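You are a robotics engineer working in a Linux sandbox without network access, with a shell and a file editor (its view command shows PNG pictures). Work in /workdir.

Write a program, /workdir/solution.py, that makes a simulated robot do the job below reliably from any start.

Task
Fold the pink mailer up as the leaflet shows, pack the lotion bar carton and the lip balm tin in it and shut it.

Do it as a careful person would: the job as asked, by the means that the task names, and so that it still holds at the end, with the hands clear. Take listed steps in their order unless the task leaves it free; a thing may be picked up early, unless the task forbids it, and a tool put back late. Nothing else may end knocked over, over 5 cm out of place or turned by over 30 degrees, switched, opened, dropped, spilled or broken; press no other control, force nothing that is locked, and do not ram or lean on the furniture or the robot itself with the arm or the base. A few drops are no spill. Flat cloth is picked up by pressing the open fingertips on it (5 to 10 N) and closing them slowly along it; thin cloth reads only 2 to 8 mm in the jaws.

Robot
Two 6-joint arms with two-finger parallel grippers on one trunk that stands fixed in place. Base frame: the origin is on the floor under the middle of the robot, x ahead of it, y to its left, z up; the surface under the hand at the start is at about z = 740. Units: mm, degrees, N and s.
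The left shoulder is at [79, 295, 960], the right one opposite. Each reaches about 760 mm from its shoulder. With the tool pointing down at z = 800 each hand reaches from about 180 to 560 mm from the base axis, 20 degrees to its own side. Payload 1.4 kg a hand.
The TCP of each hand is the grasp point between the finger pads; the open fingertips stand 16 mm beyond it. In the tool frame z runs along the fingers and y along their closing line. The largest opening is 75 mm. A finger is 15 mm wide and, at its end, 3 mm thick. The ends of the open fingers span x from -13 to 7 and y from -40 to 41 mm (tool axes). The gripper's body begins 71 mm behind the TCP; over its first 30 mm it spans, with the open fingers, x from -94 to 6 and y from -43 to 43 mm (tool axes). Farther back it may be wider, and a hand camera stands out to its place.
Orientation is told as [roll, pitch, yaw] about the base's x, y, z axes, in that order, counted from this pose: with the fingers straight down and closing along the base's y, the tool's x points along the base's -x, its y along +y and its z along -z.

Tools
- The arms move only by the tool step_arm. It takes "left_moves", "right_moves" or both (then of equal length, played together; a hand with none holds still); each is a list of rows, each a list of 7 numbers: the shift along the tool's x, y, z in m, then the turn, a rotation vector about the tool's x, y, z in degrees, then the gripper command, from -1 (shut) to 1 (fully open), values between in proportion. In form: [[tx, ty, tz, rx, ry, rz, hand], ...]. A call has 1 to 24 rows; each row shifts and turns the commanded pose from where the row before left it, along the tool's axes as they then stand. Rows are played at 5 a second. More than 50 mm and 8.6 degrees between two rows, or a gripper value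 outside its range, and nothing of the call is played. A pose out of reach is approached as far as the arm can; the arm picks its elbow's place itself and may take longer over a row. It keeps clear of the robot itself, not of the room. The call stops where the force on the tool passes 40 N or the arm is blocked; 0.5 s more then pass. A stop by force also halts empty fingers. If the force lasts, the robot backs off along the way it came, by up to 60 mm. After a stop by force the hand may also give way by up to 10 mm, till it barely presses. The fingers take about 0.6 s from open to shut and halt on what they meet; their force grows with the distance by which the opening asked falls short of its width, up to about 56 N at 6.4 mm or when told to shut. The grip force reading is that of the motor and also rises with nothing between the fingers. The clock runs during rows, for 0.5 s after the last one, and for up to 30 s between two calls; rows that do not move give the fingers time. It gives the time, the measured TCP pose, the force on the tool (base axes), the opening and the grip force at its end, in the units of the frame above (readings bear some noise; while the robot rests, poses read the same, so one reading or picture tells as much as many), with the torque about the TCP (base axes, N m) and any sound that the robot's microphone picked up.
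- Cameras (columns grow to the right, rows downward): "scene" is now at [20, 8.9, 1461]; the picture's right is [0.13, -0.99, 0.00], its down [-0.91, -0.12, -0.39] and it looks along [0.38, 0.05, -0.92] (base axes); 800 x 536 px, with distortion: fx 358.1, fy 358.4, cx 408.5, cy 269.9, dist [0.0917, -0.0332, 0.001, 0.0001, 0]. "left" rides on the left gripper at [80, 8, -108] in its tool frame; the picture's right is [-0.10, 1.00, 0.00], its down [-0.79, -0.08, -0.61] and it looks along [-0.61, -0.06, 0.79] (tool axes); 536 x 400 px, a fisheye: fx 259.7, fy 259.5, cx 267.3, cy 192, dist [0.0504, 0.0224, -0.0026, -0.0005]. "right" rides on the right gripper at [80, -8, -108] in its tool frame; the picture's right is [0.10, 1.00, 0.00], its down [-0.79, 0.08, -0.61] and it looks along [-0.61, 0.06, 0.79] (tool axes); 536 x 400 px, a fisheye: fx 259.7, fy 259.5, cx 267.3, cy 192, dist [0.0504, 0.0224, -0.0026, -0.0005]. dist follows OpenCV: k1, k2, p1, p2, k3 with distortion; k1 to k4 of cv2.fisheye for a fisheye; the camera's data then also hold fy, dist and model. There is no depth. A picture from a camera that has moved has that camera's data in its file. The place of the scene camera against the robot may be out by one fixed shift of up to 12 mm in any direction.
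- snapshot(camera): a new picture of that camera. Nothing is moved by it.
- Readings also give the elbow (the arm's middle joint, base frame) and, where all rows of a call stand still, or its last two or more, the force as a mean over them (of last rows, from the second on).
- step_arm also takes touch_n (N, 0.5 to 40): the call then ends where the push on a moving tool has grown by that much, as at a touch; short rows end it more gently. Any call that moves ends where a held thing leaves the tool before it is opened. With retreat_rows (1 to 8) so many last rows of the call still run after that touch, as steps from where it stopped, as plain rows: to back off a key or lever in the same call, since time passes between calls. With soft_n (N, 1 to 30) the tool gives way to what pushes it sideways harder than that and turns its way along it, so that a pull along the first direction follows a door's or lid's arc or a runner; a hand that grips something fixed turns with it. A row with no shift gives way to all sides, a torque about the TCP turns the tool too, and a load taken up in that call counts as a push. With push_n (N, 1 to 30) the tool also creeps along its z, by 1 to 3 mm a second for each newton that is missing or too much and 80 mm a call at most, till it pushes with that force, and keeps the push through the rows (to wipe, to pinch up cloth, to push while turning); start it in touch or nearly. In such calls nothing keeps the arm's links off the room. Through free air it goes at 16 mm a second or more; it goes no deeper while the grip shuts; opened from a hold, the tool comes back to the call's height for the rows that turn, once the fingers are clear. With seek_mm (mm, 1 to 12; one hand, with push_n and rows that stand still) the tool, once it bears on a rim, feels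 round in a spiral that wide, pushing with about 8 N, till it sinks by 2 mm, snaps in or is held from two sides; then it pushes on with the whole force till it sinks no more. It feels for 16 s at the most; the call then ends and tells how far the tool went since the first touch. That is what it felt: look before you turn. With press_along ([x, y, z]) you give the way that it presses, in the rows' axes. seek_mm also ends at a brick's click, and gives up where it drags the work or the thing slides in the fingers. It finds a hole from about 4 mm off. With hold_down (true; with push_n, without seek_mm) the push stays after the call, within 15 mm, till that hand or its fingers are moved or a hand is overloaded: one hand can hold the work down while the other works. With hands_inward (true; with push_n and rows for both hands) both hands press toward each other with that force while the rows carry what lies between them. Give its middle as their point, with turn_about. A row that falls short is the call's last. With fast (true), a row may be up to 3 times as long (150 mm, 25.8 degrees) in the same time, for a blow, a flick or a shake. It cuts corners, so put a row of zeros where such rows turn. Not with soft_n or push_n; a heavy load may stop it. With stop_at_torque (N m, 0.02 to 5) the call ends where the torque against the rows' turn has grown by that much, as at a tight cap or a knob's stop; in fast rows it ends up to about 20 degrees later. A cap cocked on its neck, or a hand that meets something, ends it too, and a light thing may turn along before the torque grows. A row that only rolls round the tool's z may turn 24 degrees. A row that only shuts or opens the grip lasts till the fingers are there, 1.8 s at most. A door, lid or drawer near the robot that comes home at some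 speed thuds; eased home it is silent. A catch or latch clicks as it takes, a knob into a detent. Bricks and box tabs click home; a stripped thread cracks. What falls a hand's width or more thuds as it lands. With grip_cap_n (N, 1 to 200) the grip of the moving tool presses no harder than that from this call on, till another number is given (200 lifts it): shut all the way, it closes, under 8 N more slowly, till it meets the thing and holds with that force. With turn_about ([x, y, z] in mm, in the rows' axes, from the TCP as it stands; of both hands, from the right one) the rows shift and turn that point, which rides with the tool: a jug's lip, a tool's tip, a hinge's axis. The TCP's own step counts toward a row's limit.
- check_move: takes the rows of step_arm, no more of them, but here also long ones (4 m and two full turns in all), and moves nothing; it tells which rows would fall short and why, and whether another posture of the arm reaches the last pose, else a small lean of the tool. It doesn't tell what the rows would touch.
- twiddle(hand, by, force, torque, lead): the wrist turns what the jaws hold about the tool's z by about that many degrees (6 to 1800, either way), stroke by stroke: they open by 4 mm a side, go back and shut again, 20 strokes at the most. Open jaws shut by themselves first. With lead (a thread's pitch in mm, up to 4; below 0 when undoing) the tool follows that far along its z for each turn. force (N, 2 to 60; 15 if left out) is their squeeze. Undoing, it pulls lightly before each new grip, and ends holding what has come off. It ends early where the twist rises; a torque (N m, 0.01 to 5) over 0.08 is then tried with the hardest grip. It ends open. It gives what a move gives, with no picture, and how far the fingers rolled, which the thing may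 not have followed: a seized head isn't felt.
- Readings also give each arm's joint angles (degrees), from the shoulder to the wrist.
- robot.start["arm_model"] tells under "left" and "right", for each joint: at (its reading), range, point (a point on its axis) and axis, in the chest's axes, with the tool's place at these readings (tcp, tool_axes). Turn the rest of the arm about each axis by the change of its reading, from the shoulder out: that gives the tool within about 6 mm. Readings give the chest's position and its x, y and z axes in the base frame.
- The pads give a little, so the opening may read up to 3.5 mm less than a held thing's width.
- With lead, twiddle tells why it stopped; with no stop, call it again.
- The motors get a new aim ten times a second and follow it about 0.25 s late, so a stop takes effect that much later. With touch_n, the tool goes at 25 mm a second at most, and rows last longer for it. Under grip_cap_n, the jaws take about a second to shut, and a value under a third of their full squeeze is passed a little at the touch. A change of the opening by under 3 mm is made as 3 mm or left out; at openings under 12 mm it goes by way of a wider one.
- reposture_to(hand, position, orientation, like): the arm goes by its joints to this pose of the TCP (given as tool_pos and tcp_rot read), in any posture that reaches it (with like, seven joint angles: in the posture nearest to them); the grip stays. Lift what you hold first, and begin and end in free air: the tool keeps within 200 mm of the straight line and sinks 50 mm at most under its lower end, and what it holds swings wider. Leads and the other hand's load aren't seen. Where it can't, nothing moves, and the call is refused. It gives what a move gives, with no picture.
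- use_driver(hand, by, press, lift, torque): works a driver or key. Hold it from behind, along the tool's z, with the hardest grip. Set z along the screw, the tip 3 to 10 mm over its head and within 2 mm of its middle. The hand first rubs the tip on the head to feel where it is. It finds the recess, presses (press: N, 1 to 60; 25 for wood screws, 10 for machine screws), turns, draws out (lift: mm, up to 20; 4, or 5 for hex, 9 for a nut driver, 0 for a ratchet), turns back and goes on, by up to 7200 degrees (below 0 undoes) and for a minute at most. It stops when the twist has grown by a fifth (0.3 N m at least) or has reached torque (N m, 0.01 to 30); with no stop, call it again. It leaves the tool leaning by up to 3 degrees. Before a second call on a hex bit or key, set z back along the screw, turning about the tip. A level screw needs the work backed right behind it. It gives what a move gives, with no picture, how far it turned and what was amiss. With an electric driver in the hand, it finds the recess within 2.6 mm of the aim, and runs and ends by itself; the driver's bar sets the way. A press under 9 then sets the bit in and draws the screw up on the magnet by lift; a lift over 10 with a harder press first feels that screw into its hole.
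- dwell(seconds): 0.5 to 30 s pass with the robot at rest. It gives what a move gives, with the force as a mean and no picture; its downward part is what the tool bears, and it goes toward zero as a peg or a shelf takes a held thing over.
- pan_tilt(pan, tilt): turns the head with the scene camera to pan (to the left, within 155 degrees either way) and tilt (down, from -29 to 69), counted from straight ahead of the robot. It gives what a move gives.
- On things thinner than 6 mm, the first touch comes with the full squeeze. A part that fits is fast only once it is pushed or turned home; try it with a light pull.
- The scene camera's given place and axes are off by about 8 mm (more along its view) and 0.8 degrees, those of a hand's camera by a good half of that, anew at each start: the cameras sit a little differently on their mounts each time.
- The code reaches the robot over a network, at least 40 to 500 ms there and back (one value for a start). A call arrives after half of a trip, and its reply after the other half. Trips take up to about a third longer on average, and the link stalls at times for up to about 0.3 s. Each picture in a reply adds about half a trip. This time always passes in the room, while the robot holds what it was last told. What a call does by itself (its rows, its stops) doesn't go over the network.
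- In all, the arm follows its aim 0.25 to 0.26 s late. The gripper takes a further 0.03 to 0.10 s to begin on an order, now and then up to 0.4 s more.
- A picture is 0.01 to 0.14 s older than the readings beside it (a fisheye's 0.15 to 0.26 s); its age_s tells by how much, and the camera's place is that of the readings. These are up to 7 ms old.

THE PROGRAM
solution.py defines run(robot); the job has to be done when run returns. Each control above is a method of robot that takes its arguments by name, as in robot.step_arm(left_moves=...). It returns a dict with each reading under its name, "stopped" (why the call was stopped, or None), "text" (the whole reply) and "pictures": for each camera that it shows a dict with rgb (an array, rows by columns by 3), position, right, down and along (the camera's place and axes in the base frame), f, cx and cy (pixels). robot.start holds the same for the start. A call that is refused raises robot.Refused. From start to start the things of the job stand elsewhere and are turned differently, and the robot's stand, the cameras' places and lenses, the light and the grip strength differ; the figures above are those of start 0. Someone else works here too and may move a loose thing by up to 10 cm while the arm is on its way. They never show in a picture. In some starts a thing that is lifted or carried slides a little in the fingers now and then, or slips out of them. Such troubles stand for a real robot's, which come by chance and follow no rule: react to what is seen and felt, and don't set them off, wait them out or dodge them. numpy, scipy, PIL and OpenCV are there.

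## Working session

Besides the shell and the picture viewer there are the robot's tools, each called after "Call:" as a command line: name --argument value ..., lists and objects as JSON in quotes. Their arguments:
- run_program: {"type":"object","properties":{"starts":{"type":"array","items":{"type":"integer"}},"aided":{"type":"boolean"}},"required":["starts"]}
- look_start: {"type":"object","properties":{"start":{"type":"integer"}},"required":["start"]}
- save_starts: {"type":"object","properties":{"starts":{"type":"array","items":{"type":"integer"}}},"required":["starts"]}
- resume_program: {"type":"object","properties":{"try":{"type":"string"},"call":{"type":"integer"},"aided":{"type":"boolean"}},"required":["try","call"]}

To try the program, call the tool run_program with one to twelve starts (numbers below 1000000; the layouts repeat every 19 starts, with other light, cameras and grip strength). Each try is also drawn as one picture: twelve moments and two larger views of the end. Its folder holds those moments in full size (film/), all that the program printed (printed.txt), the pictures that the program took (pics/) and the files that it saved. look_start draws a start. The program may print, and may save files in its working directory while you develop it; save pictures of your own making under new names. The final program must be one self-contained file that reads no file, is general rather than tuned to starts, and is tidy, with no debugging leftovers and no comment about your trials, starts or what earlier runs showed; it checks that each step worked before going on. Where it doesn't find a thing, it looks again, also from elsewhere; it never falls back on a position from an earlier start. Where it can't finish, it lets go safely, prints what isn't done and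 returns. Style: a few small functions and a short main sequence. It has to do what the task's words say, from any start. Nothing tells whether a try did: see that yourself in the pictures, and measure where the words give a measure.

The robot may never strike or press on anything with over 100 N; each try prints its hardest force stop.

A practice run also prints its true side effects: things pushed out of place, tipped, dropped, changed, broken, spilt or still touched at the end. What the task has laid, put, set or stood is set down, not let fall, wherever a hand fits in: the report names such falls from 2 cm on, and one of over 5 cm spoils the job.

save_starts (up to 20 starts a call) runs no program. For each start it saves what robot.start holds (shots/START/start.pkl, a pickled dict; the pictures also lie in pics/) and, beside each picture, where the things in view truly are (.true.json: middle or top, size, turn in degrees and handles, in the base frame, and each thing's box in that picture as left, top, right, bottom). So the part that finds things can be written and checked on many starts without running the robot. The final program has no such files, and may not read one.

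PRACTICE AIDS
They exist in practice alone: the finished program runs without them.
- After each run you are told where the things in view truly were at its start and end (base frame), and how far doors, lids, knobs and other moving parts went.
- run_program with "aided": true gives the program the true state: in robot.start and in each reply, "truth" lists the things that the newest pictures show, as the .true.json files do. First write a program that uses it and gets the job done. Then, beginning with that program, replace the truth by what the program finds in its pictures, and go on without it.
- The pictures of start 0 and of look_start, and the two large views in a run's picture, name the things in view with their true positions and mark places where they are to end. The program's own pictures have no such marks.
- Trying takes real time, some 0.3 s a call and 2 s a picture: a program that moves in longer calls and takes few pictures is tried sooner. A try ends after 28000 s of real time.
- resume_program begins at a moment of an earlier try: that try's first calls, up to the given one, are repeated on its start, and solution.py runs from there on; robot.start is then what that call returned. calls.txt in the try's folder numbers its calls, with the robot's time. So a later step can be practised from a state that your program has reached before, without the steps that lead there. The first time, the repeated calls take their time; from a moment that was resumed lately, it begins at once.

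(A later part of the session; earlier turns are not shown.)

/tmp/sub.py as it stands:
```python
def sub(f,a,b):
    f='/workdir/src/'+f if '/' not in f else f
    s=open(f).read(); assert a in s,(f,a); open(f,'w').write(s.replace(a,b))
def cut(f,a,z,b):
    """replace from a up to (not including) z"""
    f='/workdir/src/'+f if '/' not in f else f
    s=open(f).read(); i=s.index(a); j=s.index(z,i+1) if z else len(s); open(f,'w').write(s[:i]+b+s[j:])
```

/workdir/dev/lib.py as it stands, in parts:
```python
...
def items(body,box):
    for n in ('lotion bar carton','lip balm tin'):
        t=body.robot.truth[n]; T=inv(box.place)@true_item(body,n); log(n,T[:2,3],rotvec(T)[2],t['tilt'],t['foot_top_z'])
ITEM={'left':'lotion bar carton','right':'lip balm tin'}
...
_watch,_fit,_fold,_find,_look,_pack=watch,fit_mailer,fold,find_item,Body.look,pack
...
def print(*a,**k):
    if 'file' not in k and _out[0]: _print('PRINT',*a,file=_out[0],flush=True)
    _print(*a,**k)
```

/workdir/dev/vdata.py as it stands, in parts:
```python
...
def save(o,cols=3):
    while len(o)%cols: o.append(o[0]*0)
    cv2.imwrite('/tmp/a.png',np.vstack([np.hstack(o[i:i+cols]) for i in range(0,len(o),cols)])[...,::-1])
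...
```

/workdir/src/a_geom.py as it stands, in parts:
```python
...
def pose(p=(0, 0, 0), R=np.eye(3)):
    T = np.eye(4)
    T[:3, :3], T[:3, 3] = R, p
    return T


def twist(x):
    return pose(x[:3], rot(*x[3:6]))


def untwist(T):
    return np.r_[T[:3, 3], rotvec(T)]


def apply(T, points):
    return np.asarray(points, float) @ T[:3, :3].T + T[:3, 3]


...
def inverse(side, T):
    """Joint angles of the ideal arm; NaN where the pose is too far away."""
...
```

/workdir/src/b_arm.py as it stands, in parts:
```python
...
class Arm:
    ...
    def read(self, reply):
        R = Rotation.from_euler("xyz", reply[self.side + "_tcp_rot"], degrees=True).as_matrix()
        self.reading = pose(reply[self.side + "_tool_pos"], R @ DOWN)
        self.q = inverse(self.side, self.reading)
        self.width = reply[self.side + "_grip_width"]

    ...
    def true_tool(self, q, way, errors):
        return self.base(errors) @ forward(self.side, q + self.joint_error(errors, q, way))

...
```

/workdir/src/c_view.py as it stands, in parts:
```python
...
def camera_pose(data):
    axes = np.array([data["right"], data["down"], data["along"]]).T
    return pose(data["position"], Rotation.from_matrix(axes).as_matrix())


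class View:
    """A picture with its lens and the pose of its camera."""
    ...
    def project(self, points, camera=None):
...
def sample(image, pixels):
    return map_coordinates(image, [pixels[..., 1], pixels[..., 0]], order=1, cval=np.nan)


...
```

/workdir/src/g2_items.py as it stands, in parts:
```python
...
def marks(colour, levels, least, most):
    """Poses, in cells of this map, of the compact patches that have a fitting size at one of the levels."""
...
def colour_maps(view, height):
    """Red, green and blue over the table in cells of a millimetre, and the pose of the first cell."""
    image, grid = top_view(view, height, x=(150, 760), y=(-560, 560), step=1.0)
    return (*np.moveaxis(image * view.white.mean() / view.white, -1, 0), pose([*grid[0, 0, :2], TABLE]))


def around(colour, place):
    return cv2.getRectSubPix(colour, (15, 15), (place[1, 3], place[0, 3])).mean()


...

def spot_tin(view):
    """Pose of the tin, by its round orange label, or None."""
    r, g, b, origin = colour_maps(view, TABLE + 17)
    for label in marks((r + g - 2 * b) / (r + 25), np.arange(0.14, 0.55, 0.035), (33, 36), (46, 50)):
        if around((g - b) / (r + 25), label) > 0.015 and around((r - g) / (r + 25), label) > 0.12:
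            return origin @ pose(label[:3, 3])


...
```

```bash
cd /workdir; cat src/h_pack.py src/i_lid.py; cat /tmp/v3.py; cat /tmp/v4.py
```

```text
# ---------------------------------------------------------------- packing

def with_item(place, height, opening=0, pitch=0):
    """The waypoint of a hand round an item; pitched with the fingertips ahead, it reaches farther."""
    return Way(pose(place[:3, 3] + [0, 0, 6 + height], rot(y=-pitch) @ place[:3, :3] @ hand(0, 24)), opening)


def beside(side):
    return [410, 290 * SIDE[side], TABLE]


def has_item(arm):
    return arm.opening == 0 and 38 < arm.width < 56


def hover(body, side, item):
    """Bring the open hand over an item and look at it; gives its pose as the hand will have it, and the hand's pitch."""
    arm, (name, spot) = body[side], ITEMS[side]
    body.move(**{side: with_item(pose(beside(side)), 90, 75)}, rest=0)
    for _ in range(4):
        item = max((item, item @ pose(R=rot(z=180))), key=lambda T: arm.ease(with_item(T, 20, pitch=8).tip))
        pitch = next((p for p in (0, 3, 6, 9) if arm.ease(with_item(item, 30, pitch=p).tip) > 18), 12)
        body.move(**{side: [with_item(pose(beside(side), item[:3, :3]), 70, 75), with_item(item, 30, 75, pitch)]})
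        body.settle(side, within=2)
        seen = spot(body.look(side))
        if seen is None:
            break
        x, y, _, _, _, turn = untwist(inv(item) @ seen)
        off = [x, y, (turn + 90) % 180 - 90]
        item = item @ slide(off)
        log("  hover off", np.array(off))  # DEV
        if norm(off) < 12:
            return item, pitch
    raise Failed("the %s is not where it was" % name)


def pick(body, side, item):
    """Grip an item lightly by its sides and lift it a little; gives its pose as the hand has it."""
    item, pitch = hover(body, side, item)
    body.move(**{side: [with_item(item, height, 75, pitch) for height in (24, pitch / 3)]}, speed=8)
    body.settle(side, within=1.2)
    tell(body, "round %d" % pitch, item, side)  # DEV
    body.cap_grip(side, 9)
    body.move(**{side: with_item(item, pitch / 3, 0, pitch)}, rest=6)
    tell(body, "gripped", item, side)  # DEV
    bring(body, side, with_item(item, 14, 0, pitch), 8)
    return item


def bring(body, side, path, speed):
    body.move(**{side: path}, speed=speed)
    if not has_item(body[side]):
        raise Failed("the %s is not in the fingers" % ITEMS[side][0])


def put(body, side, place):
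    """Set the held item down at this pose."""
    opening = body[side].width + 8
    bring(body, side, with_item(place, 8), 10)
    body.settle(side, within=1.5)
    body.move(**{side: with_item(place, -2)}, speed=3)
    tell(body, "down", place, side)  # DEV
    body.move(**{side: with_item(place, 0, opening)}, rest=2)
    body.cap_grip(side, 200)
    body.move(**{side: with_item(place, 85, opening)}, speed=15, rest=0)


def make_room(body, side, box):
    """Set an item farther aside if it lies where the mailer will be slid and folded."""
    edge = np.concatenate([PANELS[side + " " + name][2] for name in ("front ear", "inner")])
    swept = np.concatenate([apply(between(box.place, flat_place(box), t), np.c_[edge, 0 * edge[:, 0]]) for t in np.linspace(0, 1, 20)])

    def spare(item):
        return norm(swept - item[:3, 3], axis=1).min() - {"left": 92, "right": 70}[side]

    def set_aside(item):
        place = item = pick(body, side, item)
        while spare(place) < 20:
            place = pose([np.clip(440 - place[0, 3], -5, 5), 10 * SIDE[side], 0]) @ place
        put(body, side, pose(place[:3, 3]))
    move_item(body, side, set_aside, lambda item: spare(item) > 0)


def pack(body, side, box):
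    """Put this side's item into its half of the box."""
    def put_in(item):
        item = pick(body, side, item)
        watch(body, box, hands=[OTHER[side]])
        inside = box.place @ pose([6, 28 * SIDE[side], 3])
        near = inside @ pose([-15, 150 * SIDE[side], 0])
        bring(body, side, [with_item(T, 15) for T in (pose(beside(side), item[:3, :3]), pose(beside(side)), near)], 15)
        bring(body, side, [with_item(near, 75), with_item(inside, 75)], 20)
        tell(body, "over", box.place, side)  # DEV
        body.settle(side, within=3)
        put(body, side, inside)
        body.move(**{side: stand_by(side)}, rest=0)
    move_item(body, side, put_in, lambda item: (abs((inv(box.place) @ item)[:2, 3]) < [50, 70]).all())
    body.move(**{side: stand_by(side)})
    watch(body, box, hands=SIDE)


def move_item(body, side, action, is_there):
    """Repeat an action on this side's item till it is seen where it belongs."""
    for tries_left in range(5, -1, -1):
        item = find_item(body, side)
        if is_there(item):
            return
        if tries_left:
            attempt(body, action, item)
    raise Failed("the %s could not be moved" % ITEMS[side][0])


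# ---------------------------------------------------------------- the lid

def at_lid(side, box, y, front, opening, press=0):
    """The waypoint of a hand that comes at the upright lid from the side, by the place of its front finger."""
    R = rot(x=max(0, y - 70) / 5) @ ahead(90, -16)
    return box.way(side, "lid", (155, y, front - opening / 2), R, opening, (0, 0, -press))


def grip_lid(body, side, box, place):
    """Hold the upright lid across its wing, slide the box to a place and press it on the table."""
    wing = box.angles[side + " wing"]
    if wing > 45:
        fold_wing(body, side, box)
    else:
        front = max(20, 12 + 60 * sin(wing))
        body.move(**{side: [at_lid(side, box, y, front, front + 20) for y in (165, 110, 55)]}, speed=20)
        body.settle(side, within=1)
    box.angles["lid"] = -9
    body.move(**{side: at_lid(side, box, 55, 0, 0)}, rest=3)
    box.place = place
    body.move(**{side: at_lid(side, box, 55, 0, 0)}, speed=8)
    press_by_lid(body, side, box, 10)


def press_by_lid(body, side, box, force):
    if body[side].width < 1:
        raise Failed("the lid is not in the fingers")
    body.move(**{side: at_lid(side, box, 55, 0, 0, force)})
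    tell(body, "lid held", box.frame("lid"), side)  # DEV


def leave_lid(body, side, box):
    path = [at_lid(side, box, *row) for row in ((55, 0, 0), (56, 30, 36), (75, 42, 50), (145, 42, 50))]
    body.move(**{side: path + [stand_by(side)]}, speed=15, rest=0)


TUCK_SWEEP = [(angle, most, (x, 15, -3), inward(pitch, lean), 0) for angle, most, x, pitch, lean in (
    (0, 6, 253, -15, 62), (45, 5.2, 251, -15, 55), (90, 4.8, 250, -20, 45), (130, 5.2, 250, -30, 40))]


def fold_tuck(body, side, box):
    R = TUCK_SWEEP[0][3]
    body.move(**{side: [box.touch(side, "tuck", point, R, 0) for point in ((256, 130, -25), (256, 80, -25), (256, 15, -25))]}, rest=0)
    tell(body, "behind tuck", box.frame("lid"), side)  # DEV
    sweep(body, side, box, "tuck", TUCK_SWEEP)
    tell(body, "tuck in", box.frame("lid"), side)  # DEV
    back = [box.bent({"tuck": a}).touch(side, "tuck", (252, y, -3), inward(-20, 45), 0) for a, y in ((100, 15), (70, 15), (40, 15), (40, 150))]
    body.move(**{side: back}, speed=15, rest=0)
    body.move(**{side: stand_by(side)})
    watch(body, box, "tuck", hands=[side])
    if box.angles["tuck"] < 58:
        raise Failed("the tuck flap sprang back")


def fold_wing(body, side, box):
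    """Push a wing round with the front finger, get the other one behind the lid, and squeeze."""
    def at(angle, radius, opening, push=0):
        way = at_lid(side, box, 77 + radius * cos(angle), radius * sin(angle), opening)
        way.force[:3] = push * (angle > box.angles[wing]) * box.bent({wing: angle}).frame(wing)[:3, 2]
        return way
    wing, holder = side + " wing", body[OTHER[side]]
    press = holder.force
    body.move(**{side: [at(-8, 90, 6), at(-16, 42, 6), at(0, 40, 6)]}, speed=15, rest=0)
    tell(body, "behind wing", box.frame("lid"), side)  # DEV
    for row in ((25, 40, 22, 1), (50, 40, 40, 1.5), (75, 40, 48, 1.5), (100, 40, 48, 1.5), (120, 39, 42, 1), (135, 39, 33, 0)):
        way = at(*row)
        against = -1.6 * press.any() * np.r_[way.force[:3], np.cross((way.tip - holder.goal)[:3, 3], way.force[:3])]
        body.move(**{side: way, OTHER[side]: Way(holder.goal, None, press + against)}, speed=6)
        tell(body, "wing %d" % row[0], box.frame("lid"), side, OTHER[side])  # DEV
    body.move(**{side: [at(160, 26, 11), at(180, 22, 0)]}, speed=4, rest=3)
    box.angles[wing] = 174
    press_by_lid(body, side, box, 13)


def fold_flaps(body, side, box):
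    """Bend the tuck flap and both wings, each time with the other hand holding the lid."""
    other = OTHER[side]
    if box.angles["tuck"] < 56 or box.angles[side + " wing"] < 90:
        grip_lid(body, other, box, CLOSING)
        watch(body, box, hands=[side])
        if box.angles["tuck"] < 56:
            fold_tuck(body, side, box)
        fold_wing(body, side, box)
        leave_lid(body, other, box)
    else:
        grip_lid(body, side, box, CLOSING)
    watch(body, box, hands=[other])
    fold_wing(body, other, box)
    for each in SIDE:
        leave_lid(body, each, box)


def hold_side(body, side, box):
    """Hold the box down with both fingertips on top of a side wall."""
    def at(y, z, press=0):
        return box.way(side, "base", (-12, y, z), inward(0, 56), 60, (0, -press / 7, -press))
    body.move(**{side: at(120, 80)}, rest=0)
    y = 85
    for _ in range(6):
        body.move(**{side: at(y, 73)})
        body.settle(side)
        body.move(**{side: [at(y, 68), at(y, 68, 14)]}, speed=3)
        tell(body, "side held", box.place, side)  # DEV
        _, out, up = mirrored(side, inv(box.frame("base")) @ body[side].where())[:3, 3]
        if up < 62:
            break
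        if 82.5 < out < 87.5:
            return
        body.move(**{side: at(y, 68)}, rest=0)
        y += np.clip(0.4 * (85 - out), -1.3, 1.3)
    raise Failed("the box could not be held by its side")


def crease_lid(body, side, box):
    """Push the lid down once, so that its crease gives."""
    def at(lid, gap=0, y=-20, push=0):
        bent = box.bent({"lid": lid})
        way = bent.touch(side, "lid", (196, y, -4 - gap), inward(0, 45), 0)
        way.force[:3] = push * bent.frame("lid")[:3, 2]
        return way
    lid = box.angles["lid"]
    body.move(**{side: [at(lid, 22, y) for y in (130, 60, -20)]}, speed=20, rest=0)
    tell(body, "behind", box.place, side)  # DEV
    lead(body, side, [at(lid, push=push) for lid, push in ((lid, 0.5), (5, 1.5), (25, 2.5), (45, 3), (62, 3), (74, 3))])
    tell(body, "creased", box.place, side, OTHER[side])  # DEV
    body.move(**{side: [at(60), at(40), at(25, 15), at(25, 15, 130)]}, speed=15, rest=0)
    box.angles["lid"] = 35


def shut_lid(body, side, box):
    """Pinch the tuck flap toward the lid, lower it in behind the front wall, and press the lid home."""
    def on_lid(lid, pitch, opening, push):
        bent = box.bent({"lid": lid})
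        way = bent.touch(side, "lid", (181, -20, -5), inward(pitch, 42), opening)
        way.force[:3] = push * bent.frame("lid")[:3, 2]
        return way

    def astride(lid, tuck, push=0, above=0):
        bent = box.bent({"lid": lid, "tuck": tuck})
        top, flap = (inv(box.frame("base")) @ bent.frame(panel) for panel in ("lid", "tuck"))
        rear, front = apply(top, [181, -20, -2]), apply(flap, [241, -20, -2])
        x, _, z = rear - front
        return bent.way(side, "base", (rear + front) / 2 + [0, 0, 3 + above], inward(-atan2(z, x), 42), np.hypot(x, z),
                        push * top[:3, 2] - max(0, tuck - 76) / 13 * top[:3, 0])
    lid, tuck = box.angles["lid"], box.angles["tuck"]
    body.move(**{side: [astride(lid, tuck, above=above) for above in (50, 10)]}, speed=20)
    body.settle(side, within=1.5)
    tell(body, "astride", box.place, side)  # DEV
    lead(body, side, [astride(*row) for row in ((lid, tuck), (43, 92), (45, 116), (57, 116, 1), (68, 116, 2))])
    tell(body, "tucked", box.place, side, OTHER[side])  # DEV
    box.angles["tuck"] = 104
    body.move(**{side: on_lid(66, -31, 47, 2)}, speed=5, rest=3)
    tell(body, "opened", box.place, side)  # DEV
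    lead(body, side, [on_lid(*row) for row in ((72, -10, 56, 2.5), (84, 0, 60, 4))])
    body.move(**{side: on_lid(91, 0, 60, 8)}, speed=4, rest=3)
    tell(body, "down", box.place, side, OTHER[side])  # DEV
    box.angles.update(lid=90, tuck=90)


def close_lid(body, side, box):
    hold_side(body, OTHER[side], box)
    if box.angles["lid"] < 30:
        crease_lid(body, side, box)
        body.move(**{side: stand_by(side)})
    watch(body, box, "lid", "tuck", hands=[side])
    if box.angles["lid"] < 25:
        raise Failed("the lid's crease did not give")
    shut_lid(body, side, box)
    let_go(body, side, 70)
    let_go(body, OTHER[side], 40)
import sys; sys.path.insert(0,'/workdir/dev')
from vdata import *
from collections import defaultdict
R=defaultdict(list); miss=defaultdict(list)
for d in sorted(glob.glob('runs/'+sys.argv[1])):
    if not os.path.exists(d+'/cal.pkl'): continue
    to=pickle.load(open(d+'/cal.pkl','rb'))[1]['to_mine']; TT={}
    for f in sorted(glob.glob(d+'/v*.pkl')):
        _,tag,cam=os.path.basename(f)[:-4].split('_')
        if not re.search('flat|room|hover|packed',tag) or (tag=='hover')==(cam=='scene'): continue
        data,c,_,T,*_=pickle.load(open(f,'rb')); v=View(data,c); TT.update(T)
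        for s in SIDE:
            if ITEM[s] not in TT or cam==OTHER[s] or (tag=='leftpacked' and s=='right'): continue
            t=TT[ITEM[s]]; true=to@pose([*t['centre'][:2],740],rot(z=t['yaw'])); got=ITEMS[s][1](v)
            if got is None: miss[s,tag].append(d[-11:]); continue
            R[s,tag].append([*(got-true)[:2,3],(rotvec(inv(true)@got)[2]+90)%180-90 if s=='left' else 0])
print({k:v for k,v in miss.items() if k not in R})
for k,v in R.items(): v=np.array(v); print(k,len(v),v.mean(0),v.std(0),abs(v).max(0),miss[k])
import sys; sys.path.insert(0,'/workdir/dev')
from vdata import *
for d in sorted(glob.glob('runs/'+sys.argv[1])):
    if not os.path.exists(d+'/cal.pkl'): continue
    to=pickle.load(open(d+'/cal.pkl','rb'))[1]['to_mine']; TT={}; o=[]
    for f in sorted(glob.glob(d+'/v*.pkl')):
        _,tag,cam=os.path.basename(f)[:-4].split('_')
        if not re.search('flat|hover|leftpacked',tag) or (tag=='hover')==(cam=='scene') or cam=='right': continue
        data,c,_,T,*_=pickle.load(open(f,'rb')); v=View(data,c); TT.update(T)
        if ITEM['left'] not in TT: continue
        t=TT[ITEM['left']]; true=to@pose([*t['centre'][:2],740],rot(z=t['yaw']))
        r,g,b,origin=colour_maps(v,TABLE+19); cream=(g-b)/(g+25)
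        for stripe in marks((g - r) / (g + 25), (0.03, 0.045, 0.07, 0.1, 0.14, 0.2), (6, 48), (19, 86)):
            s=np.sign((inv(origin@stripe)@true)[1,3])
            a,bb=(stripe@pose([0,y*s,0]) for y in (24,-24))
            o.append('%s %.0f c%.3f %.3f g%.0f %.0f'%(tag[:4],norm((origin@stripe-true)[:3,3]),around(cream,a),around(cream,bb),around(g,a),around(g,bb))); break
        else: o.append(tag+' none')
    print(d[-11:],' | '.join(o))
```

```bash
cd /workdir; ls runs/084_start48/ | head -80 | tr '\n' ' '; ls runs/084_start48/pics | tr '\n' ' ' | cut -c1-1500; grep -nE "ITEM|hover|PRINT|MARK pack" runs/084_start48/out.txt runs/084_start52/out.txt | cut -c1-150; cat dev/vdata.py
```

```text
cal.pkl calls.txt close_lidr.pkl close_sidel.pkl close_sider.pkl film film.png fold_earsl.pkl fold_earsr.pkl fold_flapsr.pkl out.txt packl.pkl packr.pkl pics printed.txt raise_backl.pkl solution.py stand_frontr.pkl w115_fetch-lid.pkl w127_fetch-lid.pkl w137_raise-back.pkl w152_raise-back.pkl w165_after-raise-back.pkl w193_after-stand-front.pkl w197_fold-ears.pkl w237_after-fold-ears.pkl w241_fold-ears.pkl w274_after-fold-ears.pkl w283_close-side.pkl w289_close-side.pkl w316_after-close-side.pkl w326_close-side.pkl w354_after-close-side.pkl w373_put-in.pkl w394_pack.pkl w411_put-in.pkl w426_pack.pkl w433_fold-flaps.pkl w451_fold-tuck.pkl w463_fold-flaps.pkl w478_after-fold-flaps.pkl w511_close-lid.pkl w533_after-close-lid.pkl 000_left.json 000_left.png 000_right.json 000_right.png 000_scene.json 000_scene.png 004_scene.json 004_scene.png 006_left.json 006_left.png 009_left.json 009_left.png 011_left.json 011_left.png 014_left.json 014_left.png 016_left.json 016_left.png 019_left.json 019_left.png 021_left.json 021_left.png 024_left.json 024_left.png 026_left.json 026_left.png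 029_left.json 029_left.png 031_left.json 031_left.png 034_left.json 034_left.png 036_scene.json 036_scene.png 038_right.json 038_right.png 041_right.json 041_right.png 044_right.json 044_right.png 046_right.json 046_right.png 049_right.json 049_right.png 051_right.json 051_right.png 054_right.json 054_right.png 056_right.json 056_right.png 059_right.json 059_right.png 061_right.json 061_right.png 064_right.json 064_right.png 066_right.json 066_right.png 069_scene.json 069_scene.png 071_scene.json 071_scene.png 077_left.json 077_left.png 087_scene.json 087_scene.png 093_left.json 093_left.png 110_scene.json 110_scene.png 113_left.json 113_left.png 116_left.json 116_left.png 130_scene.json 130_scene.png 132_scene.json 132_scene.png 135_scene.json 135_scene.png 138_scene.json 138_scene.png 150_scene.json 150_scene.png 151_left.json 151_left.png 162_scene.json 162_scene.png 179_scene.json 179_scene.png 191_scene.json 191_scene.png 192_left.json 192_left.png 193_right.json 193_right.png 221_scene.json 221_scene.png 222_left.json 222_left.png 223_right.json 223_right.png 226_scene.json 226_scene.png 227_left.json 227_left.png 268_s
runs/084_start48/out.txt:11:ITEM left [465.5 229.5  78.6] [ 431.5  235.2 -101.8]
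runs/084_start48/out.txt:12:PRINT Trouble: the lotion bar carton is not where it was
runs/084_start48/out.txt:13:ITEM left [465.4 229.5  78.4] [ 431.5  235.2 -101.8]
runs/084_start48/out.txt:14:  hover off [ 0.4 -0.2 -0.1]
runs/084_start48/out.txt:17:PRINT Trouble: the lotion bar carton is not in the fingers
runs/084_start48/out.txt:18:ITEM left [482.8 224.2  78.3] [ 448.5  230.3 -102.8]
runs/084_start48/out.txt:19:  hover off [  0.2 -35.5  -0.3]
runs/084_start48/out.txt:20:  hover off [-0.2  0.8 -0.3]
runs/084_start48/out.txt:24:ITEM left [439.2 362.3   0.8] [439.2 328.2   0.2]
runs/084_start48/out.txt:25:ITEM right [ 453.6 -348.3    0. ] [ 452.1 -347.7  -92.8]
runs/084_start48/out.txt:184:MARK packl call 354 t 702.2
runs/084_start48/out.txt:185:ITEM left [440.2 362.6   0.6] [439.2 328.2   0.2]
runs/084_start48/out.txt:186:  hover off [  1.1 -30.8  -0.3]
runs/084_start48/out.txt:187:  hover off [-0.2  0.1 -0.1]
runs/084_start48/out.txt:193:ITEM left [433.   22.2   3.5] [427.1  23.2   1.2]
runs/084_start48/out.txt:195:MARK packr call 394 t 772.8
runs/084_start48/out.txt:196:ITEM right [ 453.6 -348.1    0. ] [ 452.1 -347.7  -92.8]
runs/084_start48/out.txt:197:  hover off [ 1.4 -2.   0. ]
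runs/084_start48/out.txt:203:ITEM right [437.5 -30.6   0. ] [433.2 -30.8 -91.8]
runs/084_start52/out.txt:11:ITEM left [484.2 302.1  81.7] [ 446.8  299.7 -100.3]
runs/084_start52/out.txt:12:  hover off [-2.3 36.  -2.4]
runs/084_start52/out.txt:13:  hover off [ 0.7 -1.5 -0.2]
runs/084_start52/out.txt:17:ITEM left [453.6 323.3   1.6] [434.9 321.8 179.7]
runs/084_start52/out.txt:18:ITEM right [ 472.1 -335.6    0. ] [ 470.5 -335.4  -76.3]
runs/084_start52/out.txt:19:  hover off [-0.5 -2.   0. ]
runs/084_start52/out.txt:23:ITEM right [ 445.4 -399.     0. ] [ 443.2 -396.2  -77.3]
runs/084_start52/out.txt:182:MARK packl call 364 t 634.0
runs/084_start52/out.txt:183:ITEM left [450.5 322.1  -0.1] [434.9 321.8 179.7]
runs/084_start52/out.txt:184:  hover off [-12.1   1.4   0. ]
runs/084_start52/out.txt:185:  hover off [0.9 1.3 0.4]
runs/084_start52/out.txt:191:ITEM left [433.7  31.   -3.1] [ 423.4   28.9 -179.3]
runs/084_start52/out.txt:193:MARK packr call 419 t 713.7
runs/084_start52/out.txt:194:ITEM right [ 444.6 -398.8    0. ] [ 443.2 -396.2  -77.3]
runs/084_start52/out.txt:195:  hover off [-0.3 -0.1  0. ]
runs/084_start52/out.txt:201:ITEM right [437.8 -30.9   0. ] [433.1 -31.2 -75.3]
import sys; sys.path.insert(0,'/workdir/dev')
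from lib import *
import lib
def watches(pat,tags=''):
    """(run, tag, views, true box, seen)"""
    for d in sorted(glob.glob('/workdir/runs/'+pat)):
        if not os.path.exists(d+'/cal.pkl'): continue
        to=pickle.load(open(d+'/cal.pkl','rb'))[1]['to_mine']; groups=[]
        for f in sorted(glob.glob(d+'/v*.pkl')):
            _,tag,cam=os.path.basename(f)[:-4].split('_')
            if not groups or groups[-1][0]!=tag or cam=='scene': groups.append((tag,[]))
            groups[-1][1].append(f)
        for tag,fs in groups:
            if not re.fullmatch(tags or '.*',tag) or not os.path.exists(f'{d}/{tag}.pkl'): continue
            V=[];T={}
            for f in fs:
                data,cam,_,t,*_=pickle.load(open(f,'rb')); V.append(View(data,cam)); T.update(t)
            box=pickle.load(open(f'{d}/{tag}.pkl','rb'))[2][0]
            A={LONG[n]:t['now'] for n,t in T.items() if n in LONG}
            yield d[-11:],tag,V,box.bent(A,to@truth_place(T) if 'pink mailer' in T else None),set(A)
def overlay(view,box,size=(400,300),found=True):
    D=Drawing(view,box); c=(D.pixels.max(0)+D.pixels.min(0))/2; s=min(size[0]/(np.ptp(D.pixels[:,0])+24),size[1]/(np.ptp(D.pixels[:,1])+24))
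    A=np.array([[s,0,size[0]/2-s*c[0]],[0,s,size[1]/2-s*c[1]]]); im=cv2.warpAffine(np.ascontiguousarray(view.data['rgb']),A,size,flags=cv2.INTER_CUBIC)
    for P,col in ((D.pixels[D.outline],(0,0,255)),(D.pixels[D.inner],(255,255,0)))+(((D.edges(3)[2],(0,255,0)),) if found else ()):
        for p in P: cv2.circle(im,tuple(np.int32((A@[*p,1])*16)),12,col,-1,cv2.LINE_AA,4)
    return im
def save(o,cols=3):
    while len(o)%cols: o.append(o[0]*0)
    cv2.imwrite('/tmp/a.png',np.vstack([np.hstack(o[i:i+cols]) for i in range(0,len(o),cols)])[...,::-1])
SH={v:k for k,v in LONG.items()}
def diff(b,t,names):
    D=inv(t.place)@b.place
    return '%5.1f %5.1f %5.1f '%(*D[:2,3],rotvec(D)[2])+' '.join('%s%d%+.0f'%(SH[n],t.angles[n],b.angles[n]-t.angles[n]) for n in names)
```

```bash
cd /workdir; cat > /tmp/cd.py <<'E'
import sys,json; sys.path.insert(0,'/workdir/dev')
from vdata import *
out=[]
for d in sorted(glob.glob('runs/08[0-9]_*')+glob.glob('runs/07[5-9]_*')):
    if not os.path.exists(d+'/cal.pkl'): continue
    n,bd,_=pickle.load(open(d+'/cal.pkl','rb'))
    if 'to_mine' not in bd: continue
    to=bd['to_mine']; TT={}
    tr=lambda t: to@pose([*t['centre'][:2],740],rot(z=t['yaw']))
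    for f in sorted(glob.glob(d+'/v*.pkl')):
        _,tag,cam=os.path.basename(f)[:-4].split('_')
        if not re.search('flat|hover|leftpacked',tag) or (tag=='hover')==(cam=='scene') or cam=='right': continue
        data,c,_,T,*_=pickle.load(open(f,'rb')); TT.update(T)
        if ITEM['left'] in TT: out.append((d[5:],tag,data,c,tr(TT[ITEM['left']])))
    ws=sorted(glob.glob(d+'/w*.pkl'))
    if not ws: continue
    def scene(call):
        for k in range(call,call+6):
            f=f'{d}/pics/{k:03d}_scene.json'
            if os.path.exists(f):
                data=json.load(open(f)); data['rgb']=cv2.imread(f[:-4]+'png')[...,::-1].copy(); return data
    L=open(d+'/out.txt').read().splitlines()
    for f in ws:
        if f.endswith('_pack.pkl') or 'after-stand-front' in f:
            V,_,_,_,T=pickle.load(open(f,'rb'))
            if ITEM['left'] in T and 'pack' in f: out.append((d[5:],'in',*V[0],tr(T[ITEM['left']])))
    it=[l for l in L if l.startswith('ITEM left')]
    if it:
        x=[float(a) for a in re.findall(r'-?[\d.]+',it[0])]
        data=scene(n+1)
        if len(x)==6 and data: out.append((d[5:],'flat',data,camera_pose(data)@bd['head'],pose([x[3],x[4],740],rot(z=x[5]))))
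pickle.dump(out,open('/tmp/carton.pkl','wb'))
from collections import Counter; print(Counter(o[1] for o in out))
E
python3 /tmp/cd.py; cat runs/084_start48/pics/077_left.json | tr -d ' \n' | cut -c1-600; echo; sed -n 68,100p runs/084_start48/calls.txt | cut -c1-80 | grep snap
```

```text
Counter({'flat': 38, 'in': 36, 'leftpacked': 7, 'hover': 7})
{"position":[491.3,336.4,857.7],"right":[0.9729,-0.2265,-0.0459],"down":[-0.0772,-0.5053,0.8595],"along":[-0.2178,-0.8328,-0.509],"f":259.7,"cx":267.3,"cy":192.0,"fy":259.5,"dist":[0.0504,0.0224,-0.0026,-0.0005],"model":"fisheye","age_s":0.213}

71 119.2 s snapshot
76 129.0 s snapshot
90 160.9 s snapshot
93 168.8 s snapshot
95 172.2 s snapshot
```

```bash
cd /workdir; python3 - <<'E'
s=open('/tmp/cd.py').read()
s=s.replace("pickle.dump(out,","""    trues=[[float(a) for a in re.findall(r'-?[\\d.]+',l)] for l in it]; trues=[pose([x[3],x[4],740],rot(z=x[5])) for x in trues if len(x)==6]
    arm=bd['arms']['left']
    for f in sorted(glob.glob(d+'/pics/*_left.json')):
        if int(os.path.basename(f)[:3])<n or not trues: continue
        data=json.load(open(f)); q=inverse('left',camera_pose(data)@inv(arm.mount)); T=arm.true_tool(q,np.zeros(6),arm.errors); tip=apply(T,TIP)
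        t=min(trues,key=lambda t:norm(t[:2,3]-tip[:2]))
        if abs(tip[2]-776)<6 and norm(t[:2,3]-tip[:2])<45 and tip[1]>150:
            data['rgb']=cv2.imread(f[:-4]+'png')[...,::-1].copy(); out.append((d[5:],'hover',data,T@arm.mount@twist(arm.errors[10:16]),t))
pickle.dump(out,""")
open('/tmp/cd.py','w').write(s)
E
python3 /tmp/cd.py
cat > /tmp/cs.py <<'E'
import sys; sys.path.insert(0,'/workdir/dev')
from vdata import *
o=[]
for d,tag,data,c,t in pickle.load(open('/tmp/carton.pkl','rb')):
    if not re.search(sys.argv[1],d+tag): continue
    v=View(data,c); g=np.stack(np.meshgrid(np.arange(-65,65,1.),np.arange(-70,70,1.),[19],indexing='ij'),-1)[:,:,0]
    p=v.project(apply(t,g)).astype(np.float32); im=cv2.remap(np.asarray(data['rgb']),p[...,0],p[...,1],cv2.INTER_CUBIC)
    cv2.putText(im,d[-2:]+tag,(2,10),0,.35,(0,0,0)); o.append(im)
save(o[:48],8)
E
python3 /tmp/cs.py '084.*(flat|hover|48|52)|38'
```

```text
Counter({'hover': 45, 'flat': 38, 'in': 36, 'leftpacked': 7})
```

View /tmp/a.png

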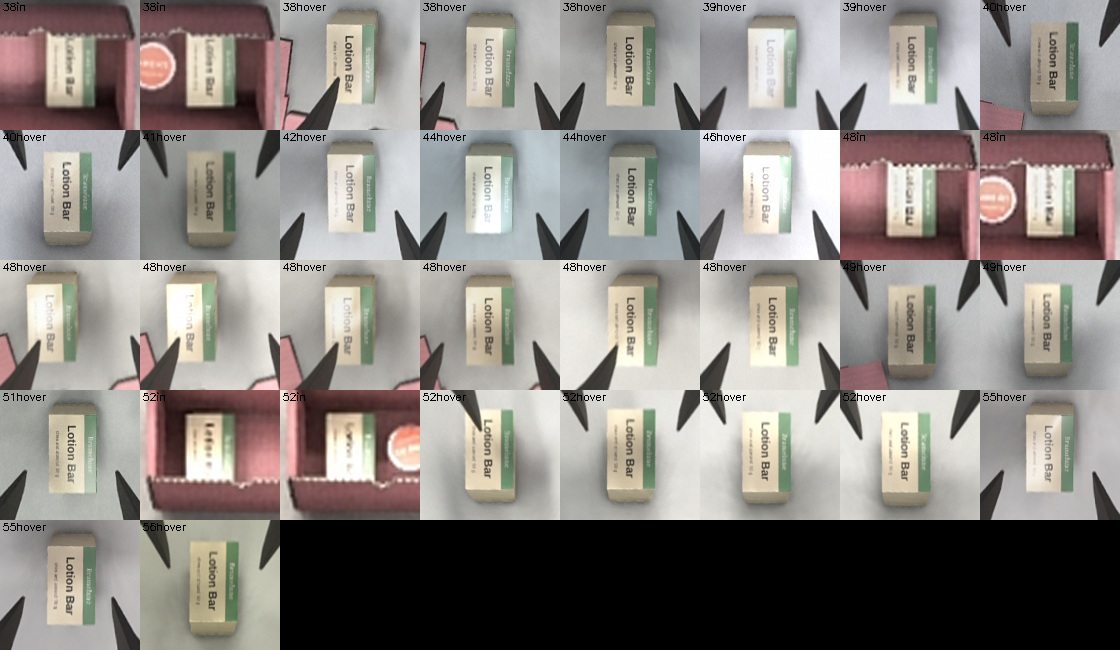

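```bash
cd /workdir; sed -i 's/data=scene(n+1)/data=scene(n-3)/' /tmp/cd.py; python3 - <<'E'
s=open('/tmp/cd.py').read()
s=s.replace("pickle.dump(out,","""for f in sorted(glob.glob('shots/*/start.pkl')):
    data=pickle.load(open(f,'rb'))['pictures']['scene']
    T={t['name']:t for t in json.load(open(glob.glob(f[:-9]+'pics/*scene*.true.json')[0]))['things']}
    if ITEM['left'] in T: t=T[ITEM['left']]; out.append((f[:-10],'start',data,camera_pose(data),pose([*t['centre'][:2],740],rot(z=t['yaw']))))
pickle.dump(out,""")
open('/tmp/cd.py','w').write(s)
E
python3 /tmp/cd.py; cat > /tmp/cf.py <<'E'
import sys; sys.path.insert(0,'/workdir/dev')
from vdata import *
np.set_printoptions(precision=3)
R={}
for d,tag,data,c,t in pickle.load(open('/tmp/carton.pkl','rb')):
    v=View(data,c); r,g,b,origin=colour_maps(v,TABLE+19)
    for stripe in marks((g - r) / (g + 25), (0.03, 0.045, 0.07, 0.1, 0.14, 0.2), (6, 48), (19, 86)):
        off=(inv(origin@stripe)@t)[:2,3]; s=np.sign(off[1])
        def strip(m,y0,y1):
            gr=np.stack(np.meshgrid(np.arange(-22,23.),np.linspace(y0,y1,12),[0],indexing='ij'),-1)[:,:,0]
            return sample(m,apply(stripe,gr)[...,1::-1])
        cream=(g-b)/(g+25); warm=(np.minimum(r,g*1.12)-b)/(g+25); ink=cv2.morphologyEx(g,cv2.MORPH_BLACKHAT,np.ones((13,13)))/(g+25)
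        f=[np.median(strip(m,s*y0,s*y1))-np.median(strip(m,-s*y0,-s*y1)) for m,y0,y1 in ((cream,14,36),(warm,14,36))]+[strip(ink,11*s,21*s).mean()-strip(ink,-11*s,-21*s).mean()]
        R.setdefault(tag,[]).append((f+[off[0],abs(off[1])-17.5],d)); break
    else: print('none',d,tag,end='; ')
for k,v in R.items():
    a=np.array([x for x,_ in v]); print('\n',k,len(a),'min',a.min(0),'med',np.median(a,0),'max',a.max(0))
    for x,d in v:
        if min(x[:2])<.012 or abs(x[3])>9: print('   ',d,np.array(x))
E
python3 /tmp/cf.py
```

```text
Counter({'hover': 45, 'flat': 38, 'in': 36, 'start': 19, 'leftpacked': 7})
none 084_start42 in; none 084_start44 in; none 084_start44 in; none 084_start55 in; none 084_start55 in; none shots/11 start; none shots/14 start; none shots/17 start; 
 flat 38 min [ 0.013  0.019 -0.004 -2.598 -1.298] med [ 0.063  0.094  0.099 -0.644  1.778] max [0.085 0.121 0.147 1.958 3.584]

 leftpacked 7 min [  0.075   0.001   0.028 -15.62   -0.205] med [ 0.12   0.112  0.085 -9.146 -0.114] max [ 0.13   0.129  0.146 -2.45   0.961]
    078_start28 [  0.124   0.119   0.042 -15.62   -0.191]
    079_start19 [ 0.075  0.001  0.098 -9.146 -0.205]
    079_start35 [  0.116   0.125   0.088 -12.572   0.43 ]
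    079_start36 [  0.109   0.102   0.085 -10.161  -0.114]

 hover 45 min [ -0.011  -0.008  -0.017 -33.104 -16.375] med [ 0.09   0.145  0.177 -2.155  1.418] max [ 0.106  0.175  0.483  6.172 54.295]
    081_start53 [  0.091   0.149   0.483 -33.104  54.295]
    084_start48 [ -0.011  -0.008  -0.017  -2.59  -16.375]
    084_start48 [ -0.006   0.002  -0.012  -2.909 -15.849]

 in 31 min [  0.033  -0.059  -0.323 -15.96   -2.555] med [ 0.095  0.059  0.036 -7.419  0.207] max [ 0.138  0.123  0.145 -5.445  1.016]
    081_start43 [ 0.138  0.121  0.084 -9.577 -0.315]
    081_start43 [ 0.084  0.069 -0.043 -9.78   0.056]
    081_start47 [  0.134   0.106  -0.002 -11.972  -0.102]
    081_start47 [  0.056   0.016  -0.28  -11.259   0.207]
    081_start50 [ 0.089  0.001  0.063 -7.634 -2.555]
    081_start50 [ 0.047 -0.042 -0.091 -7.787 -2.246]
    084_start39 [  0.086   0.019   0.036 -12.251   0.516]
    084_start39 [  0.059  -0.016  -0.005 -13.191   0.721]
    084_start40 [ 0.073  0.011 -0.05  -6.135 -1.07 ]
    084_start42 [  0.102   0.087   0.067 -15.96   -0.058]
    084_start48 [ 0.05  -0.036  0.133 -6.483 -1.139]
    084_start48 [ 0.051 -0.034  0.119 -6.206 -1.288]
    084_start52 [  0.132   0.098   0.014 -11.506  -2.489]
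    084_start52 [ 0.033 -0.059 -0.323 -9.295 -1.691]

 start 16 min [ -0.085  -0.131  -0.118 -34.58  -16.318] med [ 0.036  0.049  0.078 -0.778  0.106] max [ 0.099  0.154  0.141 19.6   16.659]
    shots/0 [ 0.01   0.04   0.025 16.023 16.659]
    shots/10 [  0.053   0.07    0.105 -10.746  11.859]
    shots/12 [ 0.007  0.024  0.088 -1.029  8.068]
    shots/13 [ -0.085  -0.131  -0.118   7.359 -16.318]
    shots/15 [  0.03    0.023   0.131 -20.69   -0.05 ]
    shots/16 [ 0.066  0.109  0.074 18.929  9.613]
    shots/2 [ 0.037  0.009  0.076 19.6   -5.92 ]
    shots/3 [  0.045   0.068   0.091 -34.58    0.262]
    shots/5 [  0.036   0.058   0.073 -25.024  -4.648]
    shots/6 [-0.002  0.025  0.027 -2.902 -5.055]
```

```bash
cd /workdir; cat > /tmp/cg.py <<'E'
import sys; sys.path.insert(0,'/workdir/dev')
from vdata import *
for d,tag,data,c,t in pickle.load(open('/tmp/carton.pkl','rb')):
    if tag!='in' or not re.search('084_start(42|44|55)',d): continue
    v=View(data,c); r,g,b,origin=colour_maps(v,TABLE+19)
    print(d,[(inv(t)@origin@s)[:2,3] for s in marks((g - r) / (g + 25), (0.03, 0.045, 0.07, 0.1, 0.14, 0.2), (6, 32), (19, 86))],[(inv(t)@origin@s)[:2,3] for s in marks((g - r) / (g + 25), (0.015,0), (6, 32), (19, 86))])
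E
python3 /tmp/cg.py; python3 /tmp/cs.py '084.*(flat|in)'; for s in 42 44 55; do grep -E "MARK pack|ITEM|WATCH.*pack" runs/084_start$s/out.txt | tail -8 | cut -c1-70; done
```

```text
084_start42 [array([14.3, 17.6]), array([15.8, 17.6]), array([19.2, 17.9])] [array([ 9.2, 16.8]), array([ 4.6, 15.6])]
084_start42 [array([15.7, 17.7]), array([19.4, 17.9])] [array([ 8.8, 17. ]), array([ 5.6, 15.8])]
084_start44 [array([17.8, 18.8]), array([19.2, 18.6]), array([20.8, 18.6])] [array([13.1, 18.5]), array([10.8, 18.2]), array([ 294.2, -174.9])]
084_start44 [array([21.2, 18.3]), array([22.5, 18.3])] [array([18.3, 18.3]), array([12. , 17.9])]
084_start55 [array([17.9, 18.4]), array([21.3, 18.8])] []
084_start55 [array([18.2, 18.1])] []
MARK packl call 313 t 541.6
ITEM left [478.5 345.  -60.7] [478.1 344.1 -61.1]
ITEM left [435.9  27.1   2.7] [421.8  27.1  -0.1]
WATCH 344 pack  -0.3  -0.4  -0.0  q0.98 2s
MARK packr call 344 t 598.7
ITEM right [ 485.5 -305.4    0. ] [ 484.5 -304.9  -87.1]
ITEM right [421.7 -18.1   0. ] [424.7 -31.9 -86.1]
WATCH 381 pack  -0.7  -0.6   0.1  q0.98 2s
MARK packl call 305 t 537.5
ITEM left [468.4 327.9   0.3] [466.9 326.6   1.1]
ITEM left [436.7  35.2  -0.8] [422.3  34.6  -1.9]
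WATCH 342 pack   0.5   0.0  -0.3  q0.96 2s
MARK packr call 342 t 595.0
ITEM right [ 513.3 -350.7    0. ] [ 512.7 -350.3 -104.9]
ITEM right [441.  -23.5   0. ] [ 437.3  -23.4 -104.9]
WATCH 375 pack   0.5   0.1   0.1  q0.97 2s
MARK packl call 320 t 557.1
ITEM left [470.2 325.8   0.4] [469.2 325.1   0.7]
ITEM left [422.7  39.2   2.1] [412.   37.4   0.7]
WATCH 363 pack  -0.1   0.3   0.1  q0.96 2s
MARK packr call 363 t 622.6
ITEM right [ 503.4 -365.3    0. ] [ 502.2 -365.  -109.3]
ITEM right [437.  -29.9   0. ] [ 421.7  -23.7 -109.3]
WATCH 401 pack  -0.1   0.0  -0.1  q0.95 2s
```

View /tmp/a.png

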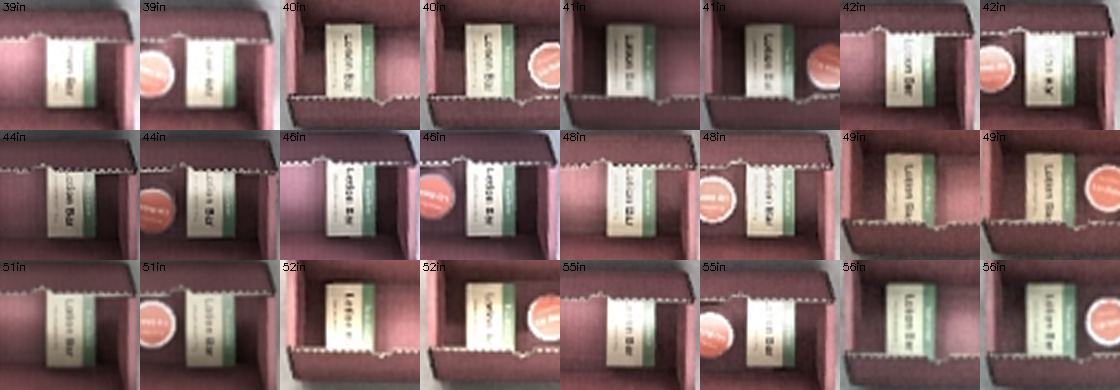

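```bash
cd /workdir; cp -r src /tmp/src_bak2; python3 - <<'E'
exec(open('/tmp/sub.py').read())
cut('g2_items.py','def around','def spot_tin','''def around(colour, place, length=14):
    """The usual value of a map in a strip of this length."""
    cells = np.mgrid[-length / 2:length / 2, -8:9, 0:1].T
    return np.median(sample(colour, apply(place, cells)[..., 1::-1]))


def spot_carton(view):
    """Pose of the carton, by the green stripe along its cream top, or None. Part of the stripe may be hidden."""
    r, g, b, origin = colour_maps(view, TABLE + 19)
    for length, contrast in ((66, 0.005), (48, 0.01), (32, 0.03)):
        for stripe in marks((g - r) / (g + 25), (0.03, 0.045, 0.07, 0.1, 0.14, 0.2, 0.015), (6, length), (19, 86)):
            left, right = (around((g - b) / (g + 25), stripe @ pose([0, y, 0]), 44) for y in (23, -23))
            if abs(left - right) > contrast:
                return origin @ stripe @ pose([0, 17.5 * np.sign(left - right), 0])


''')
E
cat > /tmp/ch.py <<'E'
import sys; sys.path.insert(0,'/workdir/dev')
from vdata import *
R={}
for d,tag,data,c,t in pickle.load(open('/tmp/carton.pkl','rb')):
    if tag=='start': continue
    got=spot_carton(View(data,c))
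    if got is None: print('none',d,tag); continue
    e=untwist(inv(t)@got)[[0,1,5]]; e[2]=(e[2]+90)%180-90
    if abs(e[1])>5 or abs(e[0])>(20 if tag[0] in 'il' else 6): print(d,tag,e)
    else: R.setdefault(tag,[]).append(e)
for k,v in R.items(): v=np.array(v); print(k,len(v),v.mean(0),v.std(0),abs(v).max(0))
E
python3 /tmp/ch.py; python3 /tmp/v3.py '07[5-9]*' | grep right
cat > /tmp/ti.py <<'E'
import sys; sys.path.insert(0,'/workdir/dev')
from vdata import *
for d in sorted(glob.glob('runs/08[0-9]_*')):
    fs=sorted(glob.glob(d+'/w*_pack.pkl'))
    if len(fs)<2 or not os.path.exists(d+'/cal.pkl'): continue
    V,box,_,_,T=pickle.load(open(fs[-1],'rb')); to=pickle.load(open(d+'/cal.pkl','rb'))[1]['to_mine']
    t=apply(to,[*T[ITEM['right']]['centre'][:2],740]); got=spot_tin(View(*V[0]))
    print(d[-2:],apply(inv(box.place),t)[:2],None if got is None else (got[:2,3]-t[:2]),end=' | ')
E
python3 /tmp/ti.py
```

```text
081_start53 hover [-26.3  57.9  -7. ]
081_start53 hover [-14.9  20.2  50.7]
084_start44 in [21.2  0.8  0. ]
084_start48 hover [ -2.1 -18.7   1.4]
084_start48 hover [ -2.4 -19.2   1.5]
084_start52 hover [-6.8 -0.6 -0.2]
084_start52 hover [-6.9  1.5 -0.3]
flat 38 [-0.5  1.6 -0.4] [1.2 1.3 0.3] [2.6 3.6 1. ]
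leftpacked 7 [3.6 0.2 0.1] [6.6 0.5 0.9] [12.6  0.8  1.8]
hover 39 [-1.   1.1 -0.2] [2.7 2.2 0.5] [6.  4.5 1.1]
in 35 [ 0.7 -0.1  0.2] [9.5 1.1 1.6] [18.9  3.3  3.5]
('right', 'flat') 38 [ 0.5 -0.   0. ] [1.1 0.6 0. ] [2.4 1.2 0. ] []
('right', 'room') 38 [ 0.5 -0.1  0. ] [1.2 0.5 0. ] [2.5 1.5 0. ] []
('left', 'rightpacked') 7 [7.1 0.2 0.6] [3.6 0.6 1.4] [12.4  1.   2.9] []
('right', 'rightpacked') 7 [3.8 0.2 0. ] [4.1 1.7 0. ] [9.  4.2 0. ] []
('right', 'hover') 6 [ 1.4 -2.4  0. ] [1.2 1.2 0. ] [3.2 4.5 0. ] []
38 [  1.8 -26.1] [ 2.4 -0.9] | 43 [  4.3 -27.5] [ 4.5 -0.3] | 45 [  4.  -26.6] [5.9 0.3] | 47 [  3.3 -25.9] [ 6.1 -0.8] | 50 [  1.1 -28.2] [3.8 0.7] | 53 [  7.4 -29.8] [ 1.3 -0.3] | 39 [  6.7 -26.8] None | 40 [  1.4 -29.7] [ 2.6 -0.5] | 41 [  1.3 -29.5] [7.7 0.7] | 42 [  4.7 -27. ] None | 44 [ 12.5 -27.9] [3.7 0.2] | 46 [  3.3 -28.5] [3.2 0.3] | 48 [  5.9 -26.1] [4.3 0.4] | 49 [  5.2 -27.2] [ 2.9 -0.8] | 51 [  1.4 -28.1] [ 3.2 -0.2] | 52 [  4.6 -28.6] None | 55 [  5.1 -29.5] None | 56 [  3.1 -27.8] [ 3.6 -1. ] | 
```

```bash
cd /workdir; cat > /tmp/tj.py <<'E'
import sys; sys.path.insert(0,'/workdir/dev')
from vdata import *
np.set_printoptions(precision=2)
radius=np.hypot(*np.mgrid[-23:24,-23:24]); o=[]
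def match(view):
    r,g,b,origin=colour_maps(view,TABLE+17)
    s=cv2.matchTemplate(np.float32((r-b)/(r+25)),np.float32(np.clip(20.5-radius,-1.5,1.5)),cv2.TM_CCOEFF_NORMED,mask=np.float32(abs(radius-19)<3.6))
    s=np.nan_to_num(s,posinf=0,neginf=0); s[s>1]=0
    return s,(r,g,b),origin@pose([23,23,0])
for d in sorted(glob.glob('runs/08[0-9]_*')):
    fs=sorted(glob.glob(d+'/w*_pack.pkl'))
    if len(fs)<2 or not os.path.exists(d+'/cal.pkl'): continue
    for f in fs[-2:]:
        V,box,_,_,T=pickle.load(open(f,'rb')); to=pickle.load(open(d+'/cal.pkl','rb'))[1]['to_mine']
        if ITEM['right'] not in T: continue
        t=apply(to,[*T[ITEM['right']]['centre'][:2],740]); s,(r,g,b),O=match(View(*V[0]))
        i,j=np.int32(t[:2]-O[:2,3]); w=s[i-12:i+13,j-12:j+13]; best=w.max(); k=np.array(np.unravel_index(w.argmax(),w.shape))-12; w[:]=0
        L=pose([i+k[0]+23,j+k[1]+23,0])
        print(d[-2:],'%.2f %.2f'%(best,s.max()),k,np.array([around(m,L) for m in ((g-b)/(r+25),(r-g)/(r+25))]),end=' | ')
    print()
E
python3 /tmp/tj.py
```

```text
38 0.89 0.53 [1 0] [0.05 0.26] | 38 0.86 0.53 [3 0] [0.06 0.25] | 
43 0.88 0.57 [6 1] [0.06 0.36] | 
45 0.90 0.52 [7 0] [0.06 0.35] | 
47 0.92 0.52 [2 1] [0.06 0.3 ] | 47 0.73 0.53 [6 0] [0.06 0.28] | 
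50 0.92 0.58 [3 0] [0.06 0.25] | 50 0.77 0.52 [4 1] [0.05 0.17] | 
53 0.91 0.56 [-1  0] [0.07 0.31] | 53 0.84 0.54 [2 0] [0.06 0.26] | 
39 0.58 0.53 [-9  1] [0.04 0.2 ] | 39 0.35 0.51 [6 0] [0.06 0.16] | 
40 0.92 0.54 [0 1] [0.07 0.27] | 40 0.82 0.50 [3 0] [0.06 0.19] | 
41 0.47 0.53 [4 5] [0.06 0.31] | 41 0.76 0.54 [10  1] [0.06 0.38] | 
42 0.39 0.49 [0 0] [-0.01  0.04] | 42 0.48 0.51 [11  0] [0.05 0.31] | 
44 0.29 0.55 [7 2] [-0.01  0.01] | 44 0.88 0.63 [4 1] [0.06 0.35] | 
46 0.31 0.50 [  3 -12] [-0.03  0.01] | 46 0.90 0.51 [5 1] [0.05 0.32] | 
48 0.87 0.49 [2 0] [0.05 0.2 ] | 48 0.75 0.56 [4 0] [0.05 0.16] | 
49 0.90 0.55 [-1  1] [0.05 0.27] | 49 0.85 0.51 [4 0] [0.05 0.27] | 
51 0.45 0.57 [-3  1] [0.04 0.2 ] | 51 0.84 0.54 [4 0] [0.04 0.25] | 
52 0.82 0.53 [2 1] [0.05 0.06] | 52 0.33 0.55 [7 0] [0.06 0.19] | 
55 0.27 0.57 [-10  12] [0.01 0.02] | 55 0.50 0.53 [12  1] [0.06 0.34] | 
56 0.88 0.54 [0 1] [0.06 0.28] | 56 0.81 0.55 [ 3 -1] [0.05 0.26] | 
```

```bash
cd /workdir; cat > /tmp/tk.py <<'E'
import sys; sys.path.insert(0,'/workdir/dev')
from vdata import *
o=[]
for s in (39,42,52,55):
    d='runs/084_start%d'%s; f=sorted(glob.glob(d+'/w*_pack.pkl'))[-1]
    V,box,_,_,T=pickle.load(open(f,'rb')); to=pickle.load(open(d+'/cal.pkl','rb'))[1]['to_mine']
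    t=apply(to,[*T[ITEM['right']]['centre'][:2],740]); r,g,b,O=colour_maps(View(*V[0]),757); i,j=np.int32(t[:2]-O[:2,3])
    c=lambda m:cv2.resize(np.uint8(np.clip(m,0,255))[i-45:i+45,j-45:j+45],None,fx=2,fy=2)
    o+=[c(np.dstack([r,g,b]))]+[c(np.dstack([m]*3)) for m in ((r+g-2*b)/(r+25)*400,(g-b)/(r+25)*2000+60)]
save(o,6)
E
python3 /tmp/tk.py
```

```text
(no output)
```

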